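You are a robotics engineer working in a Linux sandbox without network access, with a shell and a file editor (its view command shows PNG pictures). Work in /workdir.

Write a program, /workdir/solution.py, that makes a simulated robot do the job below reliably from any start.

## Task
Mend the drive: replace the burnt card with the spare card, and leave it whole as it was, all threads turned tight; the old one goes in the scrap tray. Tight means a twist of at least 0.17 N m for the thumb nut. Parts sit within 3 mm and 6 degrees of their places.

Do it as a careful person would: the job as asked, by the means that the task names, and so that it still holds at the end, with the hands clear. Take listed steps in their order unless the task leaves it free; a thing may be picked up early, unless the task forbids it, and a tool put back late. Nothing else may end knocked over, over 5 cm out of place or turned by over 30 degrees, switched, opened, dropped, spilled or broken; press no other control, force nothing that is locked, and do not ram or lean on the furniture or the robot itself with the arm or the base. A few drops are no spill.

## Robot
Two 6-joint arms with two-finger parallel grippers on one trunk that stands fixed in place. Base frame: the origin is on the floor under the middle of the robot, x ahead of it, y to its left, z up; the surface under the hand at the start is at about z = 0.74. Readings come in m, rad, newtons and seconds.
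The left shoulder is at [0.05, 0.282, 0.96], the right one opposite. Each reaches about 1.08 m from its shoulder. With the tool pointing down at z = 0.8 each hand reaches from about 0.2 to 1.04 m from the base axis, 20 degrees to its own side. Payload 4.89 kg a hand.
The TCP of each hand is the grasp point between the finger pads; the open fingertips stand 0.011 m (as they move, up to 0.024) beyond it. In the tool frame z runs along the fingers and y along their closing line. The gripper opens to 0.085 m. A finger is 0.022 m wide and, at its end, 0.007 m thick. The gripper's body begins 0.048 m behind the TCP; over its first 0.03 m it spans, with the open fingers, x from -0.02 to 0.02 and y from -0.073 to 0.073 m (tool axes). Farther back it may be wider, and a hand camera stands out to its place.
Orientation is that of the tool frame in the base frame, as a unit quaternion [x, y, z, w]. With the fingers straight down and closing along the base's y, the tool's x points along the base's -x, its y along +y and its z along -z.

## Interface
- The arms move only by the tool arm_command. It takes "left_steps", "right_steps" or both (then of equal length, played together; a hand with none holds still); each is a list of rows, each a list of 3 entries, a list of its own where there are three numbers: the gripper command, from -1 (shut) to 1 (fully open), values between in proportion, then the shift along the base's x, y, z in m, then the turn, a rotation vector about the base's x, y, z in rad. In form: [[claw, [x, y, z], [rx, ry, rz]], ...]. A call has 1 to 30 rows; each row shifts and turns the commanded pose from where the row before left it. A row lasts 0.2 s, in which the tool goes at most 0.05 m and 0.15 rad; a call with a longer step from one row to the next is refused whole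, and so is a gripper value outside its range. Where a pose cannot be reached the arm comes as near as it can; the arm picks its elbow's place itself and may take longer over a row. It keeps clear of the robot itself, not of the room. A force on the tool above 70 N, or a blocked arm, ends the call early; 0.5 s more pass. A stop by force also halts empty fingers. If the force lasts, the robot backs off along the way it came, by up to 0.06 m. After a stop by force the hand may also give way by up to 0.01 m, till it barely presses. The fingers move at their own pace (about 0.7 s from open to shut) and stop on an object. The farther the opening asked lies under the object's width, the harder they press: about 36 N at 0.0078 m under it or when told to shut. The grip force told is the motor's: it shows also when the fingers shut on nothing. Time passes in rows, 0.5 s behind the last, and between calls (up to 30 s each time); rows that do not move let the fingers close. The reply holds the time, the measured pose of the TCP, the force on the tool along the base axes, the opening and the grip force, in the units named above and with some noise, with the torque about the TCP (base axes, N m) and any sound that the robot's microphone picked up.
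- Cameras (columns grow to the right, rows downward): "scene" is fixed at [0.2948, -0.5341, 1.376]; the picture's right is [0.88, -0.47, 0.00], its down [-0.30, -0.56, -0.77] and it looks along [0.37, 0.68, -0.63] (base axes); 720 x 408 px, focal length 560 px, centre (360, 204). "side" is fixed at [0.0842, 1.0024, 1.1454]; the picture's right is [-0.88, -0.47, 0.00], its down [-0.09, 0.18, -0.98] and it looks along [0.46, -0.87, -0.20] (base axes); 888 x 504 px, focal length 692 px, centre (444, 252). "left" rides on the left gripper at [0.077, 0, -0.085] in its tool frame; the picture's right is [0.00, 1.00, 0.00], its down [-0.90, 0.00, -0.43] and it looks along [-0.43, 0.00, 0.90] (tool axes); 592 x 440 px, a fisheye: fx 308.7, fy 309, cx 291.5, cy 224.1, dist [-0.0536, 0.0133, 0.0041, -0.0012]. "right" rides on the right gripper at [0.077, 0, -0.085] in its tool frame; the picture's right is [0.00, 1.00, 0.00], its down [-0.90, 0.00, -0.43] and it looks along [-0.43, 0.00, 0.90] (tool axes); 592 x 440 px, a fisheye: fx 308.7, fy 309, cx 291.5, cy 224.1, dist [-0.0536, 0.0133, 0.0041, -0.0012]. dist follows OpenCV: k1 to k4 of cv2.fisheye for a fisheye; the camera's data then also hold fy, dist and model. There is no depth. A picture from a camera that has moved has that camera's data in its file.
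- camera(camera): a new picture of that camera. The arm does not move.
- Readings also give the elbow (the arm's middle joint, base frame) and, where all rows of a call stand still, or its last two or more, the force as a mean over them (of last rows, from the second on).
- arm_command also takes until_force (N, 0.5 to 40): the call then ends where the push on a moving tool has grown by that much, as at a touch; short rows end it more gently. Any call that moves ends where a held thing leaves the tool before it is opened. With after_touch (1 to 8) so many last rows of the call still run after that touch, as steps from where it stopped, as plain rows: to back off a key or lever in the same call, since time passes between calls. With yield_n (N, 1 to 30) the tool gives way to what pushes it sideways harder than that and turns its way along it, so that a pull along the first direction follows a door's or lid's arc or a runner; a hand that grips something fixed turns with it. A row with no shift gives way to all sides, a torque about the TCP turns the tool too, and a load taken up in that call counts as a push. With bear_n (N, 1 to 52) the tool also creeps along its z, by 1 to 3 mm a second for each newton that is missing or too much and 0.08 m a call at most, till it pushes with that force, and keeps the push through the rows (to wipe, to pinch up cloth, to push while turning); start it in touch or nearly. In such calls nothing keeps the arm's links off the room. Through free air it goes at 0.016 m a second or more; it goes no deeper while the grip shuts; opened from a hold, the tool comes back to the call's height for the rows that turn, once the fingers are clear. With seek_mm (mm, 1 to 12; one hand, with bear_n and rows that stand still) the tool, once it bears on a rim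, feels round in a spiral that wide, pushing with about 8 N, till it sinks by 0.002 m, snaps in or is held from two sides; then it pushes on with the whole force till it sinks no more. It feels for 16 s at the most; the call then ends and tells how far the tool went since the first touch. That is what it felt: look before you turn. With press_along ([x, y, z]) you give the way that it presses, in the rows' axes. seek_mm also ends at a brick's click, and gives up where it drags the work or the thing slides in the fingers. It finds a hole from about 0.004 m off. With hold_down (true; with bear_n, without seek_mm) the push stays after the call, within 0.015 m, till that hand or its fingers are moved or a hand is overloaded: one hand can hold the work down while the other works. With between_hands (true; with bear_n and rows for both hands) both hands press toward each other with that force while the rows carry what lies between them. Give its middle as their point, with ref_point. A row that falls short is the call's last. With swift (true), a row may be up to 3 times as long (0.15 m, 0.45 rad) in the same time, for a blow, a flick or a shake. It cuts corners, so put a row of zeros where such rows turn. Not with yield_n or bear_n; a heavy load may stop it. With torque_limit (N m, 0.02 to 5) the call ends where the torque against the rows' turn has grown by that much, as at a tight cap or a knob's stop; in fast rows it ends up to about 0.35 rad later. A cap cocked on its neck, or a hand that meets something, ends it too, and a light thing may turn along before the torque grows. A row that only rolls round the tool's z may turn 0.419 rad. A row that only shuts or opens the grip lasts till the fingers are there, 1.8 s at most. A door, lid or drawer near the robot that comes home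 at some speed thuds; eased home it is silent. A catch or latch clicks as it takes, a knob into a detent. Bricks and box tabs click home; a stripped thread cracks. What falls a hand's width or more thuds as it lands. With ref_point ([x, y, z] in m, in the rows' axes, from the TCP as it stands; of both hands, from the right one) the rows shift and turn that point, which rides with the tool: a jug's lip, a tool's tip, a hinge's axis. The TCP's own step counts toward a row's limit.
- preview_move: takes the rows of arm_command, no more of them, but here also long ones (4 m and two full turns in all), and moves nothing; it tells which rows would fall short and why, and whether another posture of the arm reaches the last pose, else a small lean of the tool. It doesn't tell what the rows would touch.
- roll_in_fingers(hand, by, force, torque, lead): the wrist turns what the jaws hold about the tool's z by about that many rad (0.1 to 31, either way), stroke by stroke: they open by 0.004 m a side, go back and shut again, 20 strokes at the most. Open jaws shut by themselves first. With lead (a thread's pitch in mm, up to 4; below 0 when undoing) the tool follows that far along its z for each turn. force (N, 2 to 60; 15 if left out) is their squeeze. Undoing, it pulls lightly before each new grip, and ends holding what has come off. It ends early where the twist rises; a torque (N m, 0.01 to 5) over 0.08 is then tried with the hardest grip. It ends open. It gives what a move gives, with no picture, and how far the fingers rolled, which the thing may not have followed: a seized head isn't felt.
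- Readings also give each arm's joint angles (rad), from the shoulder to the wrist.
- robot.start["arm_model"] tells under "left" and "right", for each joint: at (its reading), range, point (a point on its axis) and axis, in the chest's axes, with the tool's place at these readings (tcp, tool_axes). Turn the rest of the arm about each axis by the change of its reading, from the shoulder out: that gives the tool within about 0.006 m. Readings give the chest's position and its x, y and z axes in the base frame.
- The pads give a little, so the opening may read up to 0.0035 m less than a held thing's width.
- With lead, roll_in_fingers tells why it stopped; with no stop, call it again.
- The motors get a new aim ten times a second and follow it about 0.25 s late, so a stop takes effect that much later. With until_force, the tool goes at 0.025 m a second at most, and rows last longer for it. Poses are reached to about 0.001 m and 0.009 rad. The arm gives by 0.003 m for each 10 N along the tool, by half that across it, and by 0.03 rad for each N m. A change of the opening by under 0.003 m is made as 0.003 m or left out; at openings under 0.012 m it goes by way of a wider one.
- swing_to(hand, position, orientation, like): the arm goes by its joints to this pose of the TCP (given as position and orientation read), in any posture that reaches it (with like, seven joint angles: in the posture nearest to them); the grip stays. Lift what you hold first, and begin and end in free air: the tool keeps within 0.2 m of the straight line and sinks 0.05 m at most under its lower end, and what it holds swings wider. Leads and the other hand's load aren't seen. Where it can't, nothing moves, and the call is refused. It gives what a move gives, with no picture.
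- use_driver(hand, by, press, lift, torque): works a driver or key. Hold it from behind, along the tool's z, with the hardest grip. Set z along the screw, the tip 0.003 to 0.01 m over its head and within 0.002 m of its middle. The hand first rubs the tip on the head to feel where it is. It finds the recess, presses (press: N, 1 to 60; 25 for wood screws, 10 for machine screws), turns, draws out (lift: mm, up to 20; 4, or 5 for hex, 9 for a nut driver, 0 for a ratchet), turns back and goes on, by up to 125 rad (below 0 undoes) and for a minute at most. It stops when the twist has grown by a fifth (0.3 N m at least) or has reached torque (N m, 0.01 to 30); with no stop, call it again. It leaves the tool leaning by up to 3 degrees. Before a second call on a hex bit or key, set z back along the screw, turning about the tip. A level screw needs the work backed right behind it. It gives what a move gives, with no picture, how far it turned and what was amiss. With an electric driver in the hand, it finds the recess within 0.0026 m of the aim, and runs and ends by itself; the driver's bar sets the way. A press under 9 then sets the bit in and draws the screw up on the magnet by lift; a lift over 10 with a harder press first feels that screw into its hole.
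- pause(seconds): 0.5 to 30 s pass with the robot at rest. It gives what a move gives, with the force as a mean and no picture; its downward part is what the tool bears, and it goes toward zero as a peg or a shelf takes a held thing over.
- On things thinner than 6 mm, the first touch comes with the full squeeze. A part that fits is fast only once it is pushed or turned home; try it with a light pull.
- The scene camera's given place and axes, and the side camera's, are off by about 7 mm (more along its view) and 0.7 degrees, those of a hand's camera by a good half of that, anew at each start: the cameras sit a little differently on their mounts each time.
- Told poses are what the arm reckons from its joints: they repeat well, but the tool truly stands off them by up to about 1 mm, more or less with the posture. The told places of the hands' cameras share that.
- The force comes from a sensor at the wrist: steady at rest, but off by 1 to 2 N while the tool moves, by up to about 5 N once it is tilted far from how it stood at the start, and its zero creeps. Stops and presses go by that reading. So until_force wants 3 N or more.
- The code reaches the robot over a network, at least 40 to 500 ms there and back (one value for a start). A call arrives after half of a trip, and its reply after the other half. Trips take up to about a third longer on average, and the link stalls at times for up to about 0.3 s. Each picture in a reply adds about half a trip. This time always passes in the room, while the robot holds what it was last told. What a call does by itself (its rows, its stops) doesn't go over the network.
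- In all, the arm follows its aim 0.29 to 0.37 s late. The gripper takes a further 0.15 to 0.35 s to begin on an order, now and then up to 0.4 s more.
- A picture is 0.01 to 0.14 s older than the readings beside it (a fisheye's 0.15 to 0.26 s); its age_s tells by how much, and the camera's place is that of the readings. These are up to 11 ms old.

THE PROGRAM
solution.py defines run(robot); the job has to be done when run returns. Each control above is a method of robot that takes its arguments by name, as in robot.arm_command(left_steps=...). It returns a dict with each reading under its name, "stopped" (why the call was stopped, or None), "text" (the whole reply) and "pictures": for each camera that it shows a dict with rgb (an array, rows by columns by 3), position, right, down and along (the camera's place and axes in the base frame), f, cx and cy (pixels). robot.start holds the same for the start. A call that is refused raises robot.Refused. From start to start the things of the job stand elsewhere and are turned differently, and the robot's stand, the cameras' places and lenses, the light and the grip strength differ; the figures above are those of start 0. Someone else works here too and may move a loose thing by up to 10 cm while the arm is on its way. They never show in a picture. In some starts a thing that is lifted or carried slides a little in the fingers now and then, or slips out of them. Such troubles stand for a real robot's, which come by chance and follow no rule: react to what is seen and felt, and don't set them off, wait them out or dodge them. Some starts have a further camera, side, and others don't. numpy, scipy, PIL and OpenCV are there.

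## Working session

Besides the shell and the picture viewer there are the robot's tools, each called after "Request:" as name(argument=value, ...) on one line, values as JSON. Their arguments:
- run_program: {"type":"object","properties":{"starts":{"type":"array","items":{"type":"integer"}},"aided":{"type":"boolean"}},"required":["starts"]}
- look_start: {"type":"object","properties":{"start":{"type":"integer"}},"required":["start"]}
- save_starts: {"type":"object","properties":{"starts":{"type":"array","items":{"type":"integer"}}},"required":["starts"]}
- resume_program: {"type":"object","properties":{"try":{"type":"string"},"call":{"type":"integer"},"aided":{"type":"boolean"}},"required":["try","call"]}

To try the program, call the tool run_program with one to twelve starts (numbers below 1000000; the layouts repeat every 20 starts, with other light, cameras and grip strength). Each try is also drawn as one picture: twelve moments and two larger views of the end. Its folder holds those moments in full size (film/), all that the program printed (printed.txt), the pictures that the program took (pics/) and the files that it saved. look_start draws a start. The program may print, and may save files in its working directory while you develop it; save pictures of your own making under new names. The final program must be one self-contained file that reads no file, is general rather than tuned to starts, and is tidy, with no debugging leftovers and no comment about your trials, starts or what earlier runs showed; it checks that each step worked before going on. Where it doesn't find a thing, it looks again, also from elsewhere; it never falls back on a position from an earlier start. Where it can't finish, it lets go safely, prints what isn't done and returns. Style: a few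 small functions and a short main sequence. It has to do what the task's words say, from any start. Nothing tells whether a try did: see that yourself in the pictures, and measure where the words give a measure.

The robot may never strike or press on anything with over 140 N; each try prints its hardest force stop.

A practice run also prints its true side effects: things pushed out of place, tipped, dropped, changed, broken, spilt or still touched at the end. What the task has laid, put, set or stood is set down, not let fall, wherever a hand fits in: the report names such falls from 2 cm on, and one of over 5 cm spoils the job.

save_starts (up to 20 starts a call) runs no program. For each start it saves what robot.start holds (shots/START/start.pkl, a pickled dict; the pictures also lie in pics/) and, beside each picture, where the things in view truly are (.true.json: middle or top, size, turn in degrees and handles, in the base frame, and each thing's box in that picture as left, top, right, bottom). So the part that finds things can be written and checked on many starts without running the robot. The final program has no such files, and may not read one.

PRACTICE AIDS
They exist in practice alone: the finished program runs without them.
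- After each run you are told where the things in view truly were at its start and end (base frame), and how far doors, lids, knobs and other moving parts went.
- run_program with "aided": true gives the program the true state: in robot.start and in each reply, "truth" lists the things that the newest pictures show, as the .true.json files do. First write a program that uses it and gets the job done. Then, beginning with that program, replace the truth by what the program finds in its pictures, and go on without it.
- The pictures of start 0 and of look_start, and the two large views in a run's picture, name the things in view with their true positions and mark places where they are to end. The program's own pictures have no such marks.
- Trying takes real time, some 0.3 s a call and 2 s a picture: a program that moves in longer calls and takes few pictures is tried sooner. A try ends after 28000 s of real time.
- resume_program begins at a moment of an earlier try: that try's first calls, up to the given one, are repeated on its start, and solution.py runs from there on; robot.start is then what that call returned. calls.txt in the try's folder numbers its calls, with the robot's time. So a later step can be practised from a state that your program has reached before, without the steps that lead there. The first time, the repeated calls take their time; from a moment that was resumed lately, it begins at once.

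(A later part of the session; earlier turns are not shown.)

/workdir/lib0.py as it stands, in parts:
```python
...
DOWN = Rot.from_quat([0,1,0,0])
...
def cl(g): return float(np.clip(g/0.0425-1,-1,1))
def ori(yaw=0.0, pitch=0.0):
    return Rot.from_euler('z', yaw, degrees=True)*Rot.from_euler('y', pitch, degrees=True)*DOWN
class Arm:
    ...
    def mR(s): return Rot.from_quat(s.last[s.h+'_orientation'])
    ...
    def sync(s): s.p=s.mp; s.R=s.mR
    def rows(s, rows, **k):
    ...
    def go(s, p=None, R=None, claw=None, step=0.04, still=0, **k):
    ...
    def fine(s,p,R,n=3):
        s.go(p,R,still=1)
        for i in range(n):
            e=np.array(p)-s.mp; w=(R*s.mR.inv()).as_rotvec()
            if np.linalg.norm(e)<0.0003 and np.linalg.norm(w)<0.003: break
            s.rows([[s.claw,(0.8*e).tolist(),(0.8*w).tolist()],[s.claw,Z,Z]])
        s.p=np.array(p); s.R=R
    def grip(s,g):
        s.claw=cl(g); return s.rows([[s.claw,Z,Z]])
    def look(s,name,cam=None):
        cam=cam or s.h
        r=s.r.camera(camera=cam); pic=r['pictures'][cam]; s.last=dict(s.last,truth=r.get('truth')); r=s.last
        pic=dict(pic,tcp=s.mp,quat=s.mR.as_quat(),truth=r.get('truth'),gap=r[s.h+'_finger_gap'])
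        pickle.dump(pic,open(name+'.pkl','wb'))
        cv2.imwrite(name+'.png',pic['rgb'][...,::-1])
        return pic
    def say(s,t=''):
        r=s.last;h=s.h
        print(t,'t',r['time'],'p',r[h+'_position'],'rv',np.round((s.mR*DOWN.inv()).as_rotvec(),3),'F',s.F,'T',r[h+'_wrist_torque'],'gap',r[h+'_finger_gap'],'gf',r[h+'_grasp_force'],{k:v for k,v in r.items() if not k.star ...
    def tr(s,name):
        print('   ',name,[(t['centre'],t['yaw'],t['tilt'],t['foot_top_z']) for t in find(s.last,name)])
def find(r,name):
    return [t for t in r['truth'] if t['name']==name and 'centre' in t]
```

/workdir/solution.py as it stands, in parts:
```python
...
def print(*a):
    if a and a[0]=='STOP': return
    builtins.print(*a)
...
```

```bash
cd /workdir; sed -i 's/^DOWN = /np.set_printoptions(suppress=True)\nDOWN = /' lib0.py; cat lib0.py > solution.py; cat >> solution.py <<'E'
def run(robot):
    a=Arm(robot,'right',-1)
    c=np.array([0.609,-0.11,0])
    a.grip(0.036); 
    z=0.8435
    for s in range(10):
        a.go(c+[0,0,z],ori(0)) if s==0 else None
        if s==0: a.go(None,ori(130))
        a.grip(0); a.say('shut')
        n=11; d=4.4/n
        a.rows([[-1,[0,0,-0.0008*d/6.283],[0,0,-d]]]*n,torque_limit=0.1); a.say('turned'); 
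        if a.last['stopped']: 
            print(a.last['text']); a.R=a.mR
            break
        a.rows([[cl(0.036),Z,Z]]*3+[[cl(0.036),Z,[0,0,d]]]*n); a.say('back')
    a.look('t0'); a.tr('thumb nut')
    for i in range(14):
        a.rows([[-1,Z,[0,0,-0.01]]]+[[-1,Z,Z]]*2); a.say('creep')
    a.look('t1'); a.tr('thumb nut')
    a.grip(0.045); a.say('open'); a.sync(); a.go([0.609,-0.11,0.88]); a.go([0.5,0.11,0.88],ori(0)); a.go([0.5,0.11,0.78]); a.fine([0.5,0.11,0.7665],ori(0)); a.grip(0); a.go([0.5,0.11,0.87]); a.go([0.609,0.11,0.87])
    a.fine([0.609,0.11,0.86],ori(0)); a.go([0.611,0.1115,0.859])
    a.rows([[-1,Z,Z]]*3,bear_n=8,seek_mm=4); a.say('seek'); print(a.last['text']); a.look('t2'); a.tr('thumb nut')
    for i in range(4):
        r=robot.roll_in_fingers(hand='right',by=31,force=20,lead=0.8,torque=0.25); a.last=r; a.say('roll'); a.look('t3'); a.tr('thumb nut')
        if r['stopped']: print(r['text']); break
E
```

```text
(no output)
```

Request:
resume_program(try="007_start0", call=487, aided=true)

```text
start 0: the program ran to its end; ended at 1144 s after 66 calls; force stops 0; side effects: none; picture: runs/008_start0/film.png
truly, at the start (base frame, m): fan cover middle [0.609, 0.0, 0.82], turned -90.0 degrees; red card middle [0.604, 0.069, 0.78], turned -90.0 degrees; red card middle [0.604, 0.023, 0.78], turned -90.0 degrees; red card middle [0.604, -0.023, 0.78], turned -90.0 degrees; spare card middle [0.689, -0.154, 0.77], turned -103.0 degrees; thumb nut middle [0.609, 0.11, 0.82], turned -90.0 degrees; thumb nut middle [0.609, -0.11, 0.82], turned -90.0 degrees; burnt card middle [0.604, -0.069, 0.78], turned -90.0 degrees; scrap tray top [0.695, 0.143, 0.744], turned 94.0 degrees; scrap tray middle [0.695, 0.143, 0.754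], turned 94.0 degrees; card holder middle [0.694, -0.155, 0.751], turned -103.0 degrees; leaflet middle [0.925, 0.055, 0.873], turned -88.0 degrees
truly, at the end (base frame, m): fan cover middle [0.609, 0.0, 0.82], turned -90.0 degrees; red card middle [0.604, 0.069, 0.78], turned -90.0 degrees; red card middle [0.604, 0.023, 0.78], turned -90.0 degrees; red card middle [0.604, -0.023, 0.78], turned -90.0 degrees; spare card middle [0.604, -0.069, 0.78], turned -90.0 degrees; thumb nut middle [0.609, 0.11, 0.82], turned -143.0 degrees; thumb nut middle [0.609, -0.11, 0.821], turned -85.0 degrees; burnt card middle [0.698, 0.142, 0.75], turned -97.0 degrees; scrap tray top [0.695, 0.143, 0.744], turned 94.0 degrees; scrap tray middle [0.695, 0.143, 0.754], turned 94.0 degrees; card holder middle [0.693, -0.155, 0.751], turned -103.0 degrees; leaflet middle [0.925, 0.055, 0.873], turned -88.0 degrees
.13, 6.46]
right_wrist_torque: [0.12, -0.09, 0.02]
right_finger_gap: 0.0236
right_grasp_force: 36.0
right_joint angles: [0.592, 0.784, 0.0, 1.246, 2.03, 1.571, 0.59]
right_elbow: [0.3051, -0.2471, 1.2612]
right joints allow a turn about the tool's z of: [2.443, -3.491]
the right tool went since the first touch: [-0.002, -0.002, -0.011]
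chest position: [-0.0001, -0.0, 0.96]
chest axes: [[1.0, 0.0, 0.0], [0.0, 1.0, 0.0], [0.0, 0.0, 1.0]]
stopped in row 3 (right hand): it sank and bears again, or is held from two sides; the commanded pose is now the measured one
    thumb nut [([0.609, 0.11, 0.825], -111.0, 0, [0.818, 0.831]), ([0.609, -0.11, 0.821], -85.0, 0, [0.814, 0.827])]
roll t 1045.3 p [0.609, 0.11, 0.8431] rv [ 0.014  0.007 -2.09 ] F [-0.53 -0.67  0.41] T [0.11, -0.05, 0.02] gap 0.0356 gf 0.1 {'fingers rolled': 17.802, 'strokes': 7} 
    thumb nut [([0.609, 0.11, 0.822], -51.0, 0, [0.816, 0.829]), ([0.609, -0.11, 0.821], -85.0, 0, [0.814, 0.827])]
roll t 1107.6 p [0.6089, 0.1104, 0.8415] rv [ 0.019 -0.007 -2.085] F [-1.2  -1.33  0.32] T [0.09, -0.1, 0.03] gap 0.0352 gf 0.0 {'fingers rolled': 15.708, 'strokes': 6} 
    thumb nut [([0.609, 0.11, 0.82], 134.0, 0, [0.814, 0.827]), ([0.609, -0.11, 0.821], -85.0, 0, [0.814, 0.827])]
roll t 1143.5 p [0.609, 0.1102, 0.8414] rv [ 0.002 -0.014  0.407] F [-0.58 -0.83 -0.05] T [0.12, -0.06, 0.02] gap 0.0352 gf 0.0 {'fingers rolled': 4.416, 'strokes': 4} the twist at the wrist rose to the torque asked for
    thumb nut [([0.609, 0.11, 0.82], -143.0, 0, [0.813, 0.826]), ([0.609, -0.11, 0.821], -85.0, 0, [0.814, 0.827])]
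time: 1143.5
left_position: [0.4995, 0.3997, 1.1001]
left_orientation: [0.0, 1.0, 0.0, 0.0]
left_wrist_force: [-0.1, -0.5, 0.2]
left_mean force: [0.15, -0.47, 0.16]
left_wrist_torque: [0.09, -0.02, 0.0]
left_finger_gap: 0.0852
left_grasp_force: 0.1
left_joint angles: [-0.264, -0.168, 0.0, 1.833, 1.665, 1.571, -0.264]
left_elbow: [-0.0069, 0.395, 1.3789]
right_position: [0.609, 0.1102, 0.8414]
right_orientation: [-0.202, 0.979, 0.001, 0.007]
right_wrist_force: [-0.4, -0.7, -0.1]
right_mean force: [-0.58, -0.83, -0.05]
right_wrist_torque: [0.12, -0.06, 0.02]
right_finger_gap: 0.0352
right_grasp_force: 0.0
right_joint angles: [0.593, 0.782, 0.0, 1.264, 2.061, 1.576, 0.187]
right_elbow: [0.305, -0.247, 1.2612]
chest position: [-0.0001, -0.0, 0.96]
chest axes: [[1.0, 0.0, 0.0], [0.0, 1.0, 0.0], [0.0, 0.0, 1.0]]
fingers rolled: 4.416
strokes: 4
stopped: the twist at the wrist rose to the torque asked for
```

```bash
cd /workdir; cd runs/008*; grep -v '^left\|^chest\|elbow' printed.txt | cut -c1-380 ; tail -1 calls.txt
```

```text
shut t 870.7 p [0.6095, -0.11, 0.8433] rv [-0.003 -0.     2.271] F [-1.28 -0.95  0.48] T [0.06, -0.08, 0.04] gap 0.0236 gf 35.8  
turned t 873.7 p [0.6092, -0.11, 0.8426] rv [ 0.002  0.005 -2.129] F [-1.3 -1.1  0.5] T [0.12, -0.09, 0.06] gap 0.0236 gf 35.6  
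back t 877.4 p [0.6095, -0.1101, 0.8423] rv [-0.003  0.005  2.271] F [-0.1 -0.3  0.3] T [0.06, -0.03, 0.02] gap 0.0364 gf 0.0  
shut t 879.0 p [0.6093, -0.1104, 0.8424] rv [-0.003  0.005  2.268] F [-0.62 -0.73  0.45] T [0.05, 0.02, 0.03] gap 0.0236 gf 36.3  
turned t 881.9 p [0.6093, -0.1098, 0.8416] rv [ 0.     0.005 -2.127] F [-3.5 -0.2  2.8] T [0.02, 0.02, 0.05] gap 0.0236 gf 35.9  
back t 886.3 p [0.6093, -0.11, 0.8412] rv [-0.     0.003  2.274] F [-0.5 -0.2  0.8] T [0.04, -0.07, 0.03] gap 0.0364 gf 0.1  
shut t 887.6 p [0.6091, -0.1102, 0.8412] rv [0.003 0.005 2.274] F [-1.09 -0.84  0.61] T [0.03, 0.03, 0.04] gap 0.024 gf 36.0  
turned t 890.6 p [0.609, -0.1101, 0.8407] rv [ 0.005 -0.002 -2.129] F [-0.8 -0.8  2.6] T [0.06, -0.02, 0.05] gap 0.024 gf 35.9  
back t 894.6 p [0.6101, -0.1103, 0.8395] rv [0.003 0.005 2.271] F [-0.4 -0.4  0.3] T [0.06, -0.07, 0.02] gap 0.0364 gf 0.0  
shut t 896.1 p [0.6098, -0.1106, 0.8397] rv [0.003 0.008 2.271] F [-0.97 -0.9   0.65] T [-0.01, 0.0, 0.02] gap 0.0232 gf 35.6  
turned t 900.0 p [0.6097, -0.1098, 0.8391] rv [ 0.005  0.002 -2.134] F [-1.3 -0.4  0. ] T [0.04, -0.12, 0.05] gap 0.0232 gf 36.1  
back t 903.9 p [0.6096, -0.1094, 0.8394] rv [-0.    -0.003  2.271] F [-0.8 -0.3  0.1] T [0.06, -0.11, 0.02] gap 0.036 gf 0.0  
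shut t 905.3 p [0.6091, -0.1099, 0.8394] rv [-0.     0.003  2.271] F [-1.69 -1.38  0.46] T [0.03, -0.02, 0.01] gap 0.024 gf 36.0  
turned t 908.6 p [0.609, -0.1099, 0.8387] rv [ 0.    -0.002 -2.131] F [-0.8 -0.6  3.1] T [0.07, -0.05, 0.05] gap 0.0236 gf 35.7  
back t 912.6 p [0.6101, -0.1098, 0.8379] rv [-0.     0.003  2.272] F [-0.5 -0.2  0.5] T [0.05, -0.08, 0.03] gap 0.0364 gf 0.2  
shut t 914.0 p [0.6094, -0.1106, 0.838] rv [0.003 0.003 2.272] F [-2.02 -1.92  0.72] T [0.06, 0.02, 0.05] gap 0.0236 gf 35.6  
turned t 917.4 p [0.6095, -0.1098, 0.8375] rv [ 0.007  0.002 -2.131] F [-1.8 -0.1  3. ] T [0.01, -0.1, 0.05] gap 0.0236 gf 35.6  
back t 921.3 p [0.6097, -0.11, 0.8364] rv [ 0.003 -0.003  2.271] F [-0.5 -0.7  0.7] T [0.1, -0.09, 0.03] gap 0.036 gf 0.1  
shut t 922.8 p [0.6095, -0.1103, 0.8375] rv [ 0.003 -0.     2.271] F [-1.65 -1.64  2.09] T [0.12, -0.08, 0.02] gap 0.0236 gf 35.8  
turned t 927.0 p [0.6095, -0.1099, 0.8375] rv [ 0.002  0.002 -2.127] F [-4.6 -0.6  5.4] T [0.07, -0.17, 0.04] gap 0.0236 gf 36.0  
back t 931.4 p [0.6101, -0.1098, 0.8363] rv [-0.    -0.     2.271] F [-0.3 -0.2  3.9] T [0.08, -0.08, -0.03] gap 0.0364 gf 0.3  
shut t 933.3 p [0.6093, -0.1104, 0.8375] rv [-0.    -0.     2.277] F [-1.95 -1.25  5.55] T [0.03, 0.01, 0.0] gap 0.024 gf 35.6  
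turned t 934.5 p [0.6091, -0.1104, 0.8375] rv [-0.    -0.     1.755] F [-0.8 -0.8  1.1] T [0.03, -0.18, 0.12] gap 0.024 gf 35.5  stopped in row 3 (right hand): the torque grew by the amount asked; the commanded pose is now the measured one
time: 934.5
right_position: [0.6091, -0.1104, 0.8375]
right_orientation: [0.769, -0.639, 0.0, 0.0]
right_wrist_force: [-0.8, -0.8, 1.1]
right_wrist_torque: [0.03, -0.18, 0.12]
right_finger_gap: 0.024
right_grasp_force: 35.5
right_joint angles: [0.298, 0.525, 0.0, 1.733, 2.257, 1.571, -1.456]
right joints allow a turn about the tool's z of: [4.538, -1.396]
stopped in row 3 (right hand): the torque grew by the amount asked; the commanded pose is now the measured one
    thumb nut [([0.5, 0.11, 0.746], -113.0, 0, [0.74, 0.753]), ([0.609, -0.11, 0.821], -78.0, 0, [0.814, 0.827])]
creep t 936.0 p [0.6092, -0.1104, 0.8376] rv [-0.    -0.     1.817] F [-0.26 -0.44  0.38] T [0.09, -0.06, 0.04] gap 0.024 gf 36.1  
creep t 937.4 p [0.6092, -0.1104, 0.8376] rv [-0.    -0.     1.809] F [-0.42 -0.33  0.56] T [0.05, -0.1, 0.03] gap 0.024 gf 36.2  
creep t 938.7 p [0.6091, -0.1104, 0.8376] rv [-0.    -0.     1.795] F [-0.46 -0.37  0.63] T [0.05, -0.05, 0.05] gap 0.024 gf 35.7  
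creep t 940.1 p [0.6091, -0.1104, 0.8376] rv [-0.    -0.     1.786] F [-0.6  -0.34  0.62] T [0.05, -0.07, 0.05] gap 0.024 gf 35.6  
creep t 941.4 p [0.6091, -0.1104, 0.8376] rv [-0.    -0.     1.779] F [-0.52 -0.22  0.55] T [0.07, -0.07, 0.04] gap 0.024 gf 35.7  
creep t 942.8 p [0.6091, -0.1104, 0.8375] rv [-0.    -0.     1.771] F [-0.52 -0.26  0.41] T [0.08, -0.03, 0.05] gap 0.024 gf 35.6  
creep t 944.1 p [0.6091, -0.1104, 0.8375] rv [-0.    -0.     1.755] F [-0.6  -0.29  0.37] T [0.05, -0.07, 0.05] gap 0.024 gf 35.9  
creep t 945.5 p [0.6091, -0.1104, 0.8375] rv [-0.    -0.     1.748] F [-0.6  -0.31  0.44] T [0.09, -0.08, 0.05] gap 0.024 gf 35.9  
creep t 946.8 p [0.6091, -0.1104, 0.8375] rv [-0.    -0.     1.739] F [-0.58 -0.64  0.52] T [0.12, -0.08, 0.06] gap 0.024 gf 35.6  
creep t 948.2 p [0.6091, -0.1104, 0.8375] rv [-0.    -0.     1.727] F [-0.57 -0.46  0.47] T [0.1, -0.09, 0.05] gap 0.024 gf 35.9  
creep t 949.5 p [0.6091, -0.1105, 0.8375] rv [-0.    -0.     1.717] F [-0.64 -0.4   0.33] T [0.06, -0.09, 0.05] gap 0.024 gf 35.8  
creep t 950.9 p [0.6091, -0.1105, 0.8375] rv [-0.    -0.     1.708] F [-0.71 -0.43  0.38] T [0.09, -0.09, 0.05] gap 0.024 gf 35.7  
creep t 952.2 p [0.6091, -0.1105, 0.8375] rv [-0.  -0.   1.7] F [-0.54 -0.4   0.38] T [0.09, -0.07, 0.05] gap 0.024 gf 35.8  
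creep t 953.6 p [0.6091, -0.1105, 0.8375] rv [-0.    -0.     1.687] F [-0.58 -0.25  0.39] T [0.04, -0.08, 0.04] gap 0.024 gf 35.7  
    thumb nut [([0.5, 0.11, 0.746], -113.0, 0, [0.74, 0.753]), ([0.609, -0.11, 0.821], -85.0, 0, [0.814, 0.827])]
open t 955.3 p [0.6091, -0.1105, 0.8376] rv [-0.    -0.     1.687] F [-0.52 -0.21  0.36] T [0.02, -0.05, 0.03] gap 0.0456 gf 0.1  
seek t 981.3 p [0.6092, 0.1097, 0.8449] rv [0.    0.    0.002] F [-1.49 -1.13  6.46] T [0.12, -0.09, 0.02] gap 0.0236 gf 36.0 {'the right tool went since the first touch': [-0.002, -0.002, -0.011]} stopped in row 3 (right hand): it sank and bears again, or is held from two sides; the commanded pose is now the measured one
time: 981.3
right_position: [0.6092, 0.1097, 0.8449]
right_orientation: [-0.001, 1.0, 0.0, 0.0]
right_wrist_force: [-0.5, -0.6, 1.8]
right_mean force: [-1.49, -1.13, 6.46]
right_wrist_torque: [0.12, -0.09, 0.02]
right_finger_gap: 0.0236
right_grasp_force: 36.0
right_joint angles: [0.592, 0.784, 0.0, 1.246, 2.03, 1.571, 0.59]
right joints allow a turn about the tool's z of: [2.443, -3.491]
the right tool went since the first touch: [-0.002, -0.002, -0.011]
stopped in row 3 (right hand): it sank and bears again, or is held from two sides; the commanded pose is now the measured one
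    thumb nut [([0.609, 0.11, 0.825], -111.0, 0, [0.818, 0.831]), ([0.609, -0.11, 0.821], -85.0, 0, [0.814, 0.827])]
roll t 1045.3 p [0.609, 0.11, 0.8431] rv [ 0.014  0.007 -2.09 ] F [-0.53 -0.67  0.41] T [0.11, -0.05, 0.02] gap 0.0356 gf 0.1 {'fingers rolled': 17.802, 'strokes': 7} 
    thumb nut [([0.609, 0.11, 0.822], -51.0, 0, [0.816, 0.829]), ([0.609, -0.11, 0.821], -85.0, 0, [0.814, 0.827])]
roll t 1107.6 p [0.6089, 0.1104, 0.8415] rv [ 0.019 -0.007 -2.085] F [-1.2  -1.33  0.32] T [0.09, -0.1, 0.03] gap 0.0352 gf 0.0 {'fingers rolled': 15.708, 'strokes': 6} 
    thumb nut [([0.609, 0.11, 0.82], 134.0, 0, [0.814, 0.827]), ([0.609, -0.11, 0.821], -85.0, 0, [0.814, 0.827])]
roll t 1143.5 p [0.609, 0.1102, 0.8414] rv [ 0.002 -0.014  0.407] F [-0.58 -0.83 -0.05] T [0.12, -0.06, 0.02] gap 0.0352 gf 0.0 {'fingers rolled': 4.416, 'strokes': 4} the twist at the wrist rose to the torque asked for
    thumb nut [([0.609, 0.11, 0.82], -143.0, 0, [0.813, 0.826]), ([0.609, -0.11, 0.821], -85.0, 0, [0.814, 0.827])]
time: 1143.5
right_position: [0.609, 0.1102, 0.8414]
right_orientation: [-0.202, 0.979, 0.001, 0.007]
right_wrist_force: [-0.4, -0.7, -0.1]
right_mean force: [-0.58, -0.83, -0.05]
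right_wrist_torque: [0.12, -0.06, 0.02]
right_finger_gap: 0.0352
right_grasp_force: 0.0
right_joint angles: [0.593, 0.782, 0.0, 1.264, 2.061, 1.576, 0.187]
fingers rolled: 4.416
strokes: 4
stopped: the twist at the wrist rose to the torque asked for
553 1143.5 s camera
```

```bash
cd /workdir; cat lib0.py > solution.py; cat >> solution.py <<'E'
def curve(a,n,d,t):
    out=[]
    for i in range(n):
        a.rows([[-1,Z,[0,0,-d]]]); out.append((round(float((a.mR*DOWN.inv()).as_rotvec()[2]),3),a.last['right_wrist_torque'][2],a.last.get('heard','')))
    print(t,out); a.look('t1'); a.tr('thumb nut')
def run(robot):
    a=Arm(robot,'right',cl(0.036))
    a.fine([0.609,0.11,0.8395],ori(0)); a.say('free'); a.grip(0); a.say('shut')
    curve(a,12,-0.02,'loosen'); a.grip(0.036); a.say('open'); a.sync()
    a.go([0.609,0.11,0.88]); a.go([0.609,-0.11,0.88],ori(130)); a.fine([0.609,-0.11,0.8395],ori(130)); 
    for s in range(3):
        a.say('free'); a.grip(0); a.say('shut')
        n=11; d=4.4/n
        a.rows([[-1,[0,0,-0.0008*d/6.283],[0,0,-d]]]*n,torque_limit=0.1); a.say('turned'); 
        if a.last['stopped']: 
            a.sync(); break
        a.rows([[cl(0.036),Z,Z]]*3+[[cl(0.036),[0,0,0.0008*d/6.283],[0,0,d]]]*n); a.say('back')
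    a.look('t0'); a.tr('thumb nut')
    curve(a,10,0.02,'tighten');curve(a,10,0.02,'tighten');curve(a,10,0.04,'tighten');curve(a,10,0.1,'tighten')
    a.grip(0.036); a.say('open'); a.sync(); a.grip(0); a.say('shut')
    curve(a,12,-0.02,'loosen')
E
```

```text
(no output)
```

Request:
resume_program(try="008_start0", call=553, aided=true)

```text
start 0: the program ran to its end; ended at 1097 s after 90 calls; force stops 0; side effects: drive nut is still touched; picture: runs/009_start0/film.png
truly, at the start (base frame, m): fan cover middle [0.609, 0.0, 0.82], turned -90.0 degrees; red card middle [0.604, 0.069, 0.78], turned -90.0 degrees; red card middle [0.604, 0.023, 0.78], turned -90.0 degrees; red card middle [0.604, -0.023, 0.78], turned -90.0 degrees; spare card middle [0.689, -0.154, 0.77], turned -103.0 degrees; thumb nut middle [0.609, 0.11, 0.82], turned -90.0 degrees; thumb nut middle [0.609, -0.11, 0.82], turned -90.0 degrees; burnt card middle [0.604, -0.069, 0.78], turned -90.0 degrees; scrap tray top [0.695, 0.143, 0.744], turned 94.0 degrees; scrap tray middle [0.695, 0.143, 0.754], turned 94.0 degrees; card holder middle [0.694, -0.155, 0.751], turned -103.0 degrees; leaflet middle [0.925, 0.055, 0.873], turned -88.0 degrees
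truly, at the end (base frame, m): fan cover middle [0.609, 0.0, 0.82], turned -90.0 degrees; red card middle [0.604, 0.069, 0.78], turned -90.0 degrees; red card middle [0.604, 0.023, 0.78], turned -90.0 degrees; red card middle [0.604, -0.023, 0.78], turned -90.0 degrees; spare card middle [0.604, -0.069, 0.78], turned -90.0 degrees; thumb nut middle [0.475, 0.184, 0.746], turned -87.0 degrees; thumb nut middle [0.609, -0.11, 0.82], turned -139.0 degrees; burnt card middle [0.698, 0.142, 0.75], turned -97.0 degrees; scrap tray top [0.695, 0.143, 0.744], turned 94.0 degrees; card holder middle [0.693, -0.155, 0.751], turned -103.0 degrees; scrap tray middle [0.695, 0.143, 0.754], turned 94.0 degrees; leaflet middle [0.925, 0.055, 0.873], turned -88.0 degrees
.8395] rv [ 0.003 -0.005  2.272] F [-0.5 -0.6  0.3] T [0.09, -0.09, 0.02] gap 0.0364 gf 0.0  
shut t 1040.9 p [0.6091, -0.11, 0.8397] rv [ 0.003 -0.005  2.272] F [-0.49 -0.43  0.44] T [0.02, -0.03, 0.02] gap 0.0232 gf 35.8  
turned t 1043.0 p [0.6094, -0.11, 0.8394] rv [-0.004 -0.004 -0.072] F [0.6 0.2 0.8] T [0.0, 0.04, -0.05] gap 0.0232 gf 35.7  stopped in row 8 (right hand): the torque grew by the amount asked; the commanded pose is now the measured one
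    thumb nut [([0.475, 0.184, 0.746], -87.0, 0, [0.74, 0.753]), ([0.609, -0.11, 0.82], -108.0, 0, [0.813, 0.826])]
tighten [(-0.062, 0.12, ''), (-0.08, 0.09, ''), (-0.1, 0.13, ''), (-0.12, 0.14, ''), (-0.142, 0.13, ''), (-0.16, 0.16, ''), (-0.18, 0.17, ''), (-0.206, 0.09, ''), (-0.218, 0.2, ''), (-0.243, 0.11, '')]
    thumb nut [([0.475, 0.184, 0.746], -87.0, 0, [0.74, 0.753]), ([0.609, -0.11, 0.82], -119.0, 0, [0.813, 0.826])]
tighten [(-0.259, 0.21, ''), (-0.283, 0.24, ''), (-0.297, 0.22, ''), (-0.319, 0.24, ''), (-0.342, 0.22, ''), (-0.354, 0.24, ''), (-0.376, 0.27, ''), (-0.399, 0.29, ''), (-0.419, 0.3, ''), (-0.44, 0.31, '')]
    thumb nut [([0.475, 0.184, 0.746], -87.0, 0, [0.74, 0.753]), ([0.609, -0.11, 0.82], -129.0, 0, [0.813, 0.826])]
tighten [(-0.476, 0.31, ''), (-0.516, 0.36, ''), (-0.555, 0.4, ''), (-0.59, 0.36, ''), (-0.632, 0.37, ''), (-0.673, 0.38, ''), (-0.713, 0.38, ''), (-0.754, 0.28, ''), (-0.793, 0.31, ''), (-0.836, 0.31, '')]
    thumb nut [([0.475, 0.184, 0.746], -87.0, 0, [0.74, 0.753]), ([0.609, -0.11, 0.82], -139.0, 0, [0.813, 0.826])]
tighten [(-0.938, 0.2, ''), (-1.043, 0.12, ''), (-1.134, 0.32, ''), (-1.233, 0.39, ''), (-1.337, 0.32, ''), (-1.439, 0.26, ''), (-1.543, 0.17, ''), (-1.637, 0.22, ''), (-1.736, 0.39, ''), (-1.835, 0.37, '')]
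    thumb nut [([0.475, 0.184, 0.746], -87.0, 0, [0.74, 0.753]), ([0.609, -0.11, 0.82], -141.0, 0, [0.813, 0.826])]
open t 1083.5 p [0.6093, -0.1101, 0.8397] rv [-0.007  0.    -1.845] F [-0.52 -0.54 -0.3 ] T [0.09, -0.1, 0.02] gap 0.0364 gf 0.0  
shut t 1085.1 p [0.6093, -0.1101, 0.8397] rv [-0.007  0.    -1.845] F [-0.72 -0.57  0.63] T [0.21, 0.04, 0.04] gap 0.024 gf 36.0  
loosen [(-1.832, -0.1, ''), (-1.813, -0.13, ''), (-1.786, -0.1, ''), (-1.771, -0.07, ''), (-1.745, -0.06, ''), (-1.729, -0.08, ''), (-1.711, -0.12, ''), (-1.692, -0.15, ''), (-1.67, -0.17, ''), (-1.654, -0.23, ''), (-1.632, -0.23, ''), (-1.613, -0.29, '')]
    thumb nut [([0.475, 0.184, 0.746], -87.0, 0, [0.74, 0.753]), ([0.609, -0.11, 0.82], -139.0, 0, [0.813, 0.826])]
```

```bash
cd /workdir; cd runs/009*; cut -c1-380 printed.txt | head -14; tail -1 calls.txt
```

```text
free t 1006.0 p [0.6099, 0.1099, 0.8395] rv [0.    0.    0.002] F [-0.5 -0.1  0.4] T [0.03, -0.07, 0.02] gap 0.036 gf 0.1  
shut t 1007.6 p [0.6099, 0.1101, 0.8395] rv [0.    0.    0.002] F [-0.38  0.29  0.23] T [0.11, -0.06, 0.03] gap 0.0044 gf 35.7  
loosen [(0.014, -0.12, ''), (0.036, -0.11, ''), (0.056, -0.11, ''), (0.072, -0.11, ''), (0.096, -0.1, ''), (0.118, -0.11, ''), (0.134, -0.12, ''), (0.158, -0.1, ''), (0.172, -0.1, ''), (0.196, -0.07, ''), (0.222, -0.11, ''), (0.235, -0.09, '')]
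    thumb nut [([0.475, 0.184, 0.746], -87.0, 0, [0.74, 0.753]), ([0.609, -0.11, 0.821], -85.0, 0, [0.814, 0.827])]
open t 1020.5 p [0.6095, 0.1093, 0.8404] rv [0.    0.002 0.244] F [-0.18  0.25  0.08] T [0.07, -0.07, 0.02] gap 0.0364 gf 0.0  
free t 1030.2 p [0.6093, -0.1101, 0.8392] rv [-0.    -0.     2.272] F [-0.6 -0.5  0.6] T [0.08, -0.1, 0.02] gap 0.0364 gf 0.1  
shut t 1031.7 p [0.6093, -0.1102, 0.8393] rv [-0.    -0.     2.272] F [-1.07 -0.77  0.94] T [0.08, -0.1, 0.03] gap 0.0236 gf 36.1  
turned t 1035.5 p [0.6092, -0.11, 0.8387] rv [ 0.     0.    -2.127] F [-0.9 -0.9  0.5] T [0.13, -0.14, 0.05] gap 0.0236 gf 35.6  
back t 1039.4 p [0.6091, -0.1099, 0.8395] rv [ 0.003 -0.005  2.272] F [-0.5 -0.6  0.3] T [0.09, -0.09, 0.02] gap 0.0364 gf 0.0  
free t 1039.4 p [0.6091, -0.1099, 0.8395] rv [ 0.003 -0.005  2.272] F [-0.5 -0.6  0.3] T [0.09, -0.09, 0.02] gap 0.0364 gf 0.0  
shut t 1040.9 p [0.6091, -0.11, 0.8397] rv [ 0.003 -0.005  2.272] F [-0.49 -0.43  0.44] T [0.02, -0.03, 0.02] gap 0.0232 gf 35.8  
turned t 1043.0 p [0.6094, -0.11, 0.8394] rv [-0.004 -0.004 -0.072] F [0.6 0.2 0.8] T [0.0, 0.04, -0.05] gap 0.0232 gf 35.7  stopped in row 8 (right hand): the torque grew by the amount asked; the commanded pose is now the measured one
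    thumb nut [([0.475, 0.184, 0.746], -87.0, 0, [0.74, 0.753]), ([0.609, -0.11, 0.82], -108.0, 0, [0.813, 0.826])]
tighten [(-0.062, 0.12, ''), (-0.08, 0.09, ''), (-0.1, 0.13, ''), (-0.12, 0.14, ''), (-0.142, 0.13, ''), (-0.16, 0.16, ''), (-0.18, 0.17, ''), (-0.206, 0.09, ''), (-0.218, 0.2, ''), (-0.243, 0.11, '')]
643 1096.6 s camera
```

```bash
cd /workdir; sed -i 's/r=s.r.camera(camera=cam); pic/s.rows([[s.claw,Z,Z]]); r=s.r.camera(camera=cam); pic/' lib0.py; cat lib0.py > solution.py; cat >> solution.py <<'E'
def inhand(a,name,t):
    o=find(a.last,name)
    if o: print('   ',t,name,np.round(a.mR.inv().apply(np.array(o[0]['centre'])-a.mp)*1000,1),o[0]['yaw'],o[0]['tilt'],o[0]['foot_top_z'],'gap',a.last['right_finger_gap'],a.last['right_grasp_force'],a.last.get('heard',''),'t',a.last['time'])
    else: print('   ',t,'unseen')
def run(robot):
    a=Arm(robot,'right'); b=Arm(robot,'left')
    c=np.array(find(robot.start,'fan cover')[0]['centre'])*[1,1,0]
    b.go([0.55,0.25,1.03],ori()); b.look('surveyL'); b.go([0.45,0.45,1.05])
    a.go([0.55,-0.15,1.03],ori()); a.look('surveyR')
    a.go(c+[0.02,0,0.92],claw=cl(0.06)); a.look('cal0')
    a.go(c+[0,-0.11,0.87],ori(90)); a.look('cal1')
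    a.go(c+[0,-0.11,0.86],ori(0)); a.look('cal2')
    a.go(c+[0,-0.11,0.87],ori(-90)); a.look('cal3')
    a.go(c+[0,0,0.87],ori(0)); a.look('cal4')
    a.go(c+[0,0.11,0.86],ori(0)); a.look('cal5')
    a.go(c+[0,0.11,0.9]);
    s=find(robot.start,'spare card')[0]
    a.go(np.array(s['centre'])*[1,1,0]+[0,0,0.9],claw=cl(0.036)); a.look('h0')
    for k in range(2):
        for i in range(3):
            s=find(a.last,'spare card')[0]; p=np.array(s['centre'])*[1,1,0]; R=ori(s['yaw']+180)
            if s['tilt']>10: print('lying'); return
            a.go(p+[0,0,0.87],R); a.go(p+[0,0,0.83]); a.look(f'h1_{k}')
            s2=find(a.last,'spare card')[0]
            if np.linalg.norm(np.array(s2['centre'])-s['centre'])<0.002: break
            print('moved',s,s2); a.go(p+[0,0,0.9])
        a.go(p+[0,0,0.7895]); a.grip(0); a.look(f'h2_{k}'); inhand(a,'spare card','gripped')
        a.go(p+[0,0,0.90]); a.look(f'h3_{k}'); inhand(a,'spare card','lifted')
        a.go(c+[-0.005,-0.069,0.90],ori(90)); a.look(f'h4_{k}'); inhand(a,'spare card','over')
        a.go(p+[0,0,0.90],R); a.go(p+[0,0,0.815]); a.look(f'h5_{k}'); inhand(a,'spare card','back')
        if a.last['right_finger_gap']<0.005: print('lost'); a.go(p+[0,0,0.95],claw=1); a.look('lost'); return
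        a.go(p+[0,0,0.785],step=0.003,until_force=4); a.say('down'); a.grip(0.036); a.go(p+[0,0,0.9]); a.look(f'h6_{k}')
E
```

```text
(no output)
```

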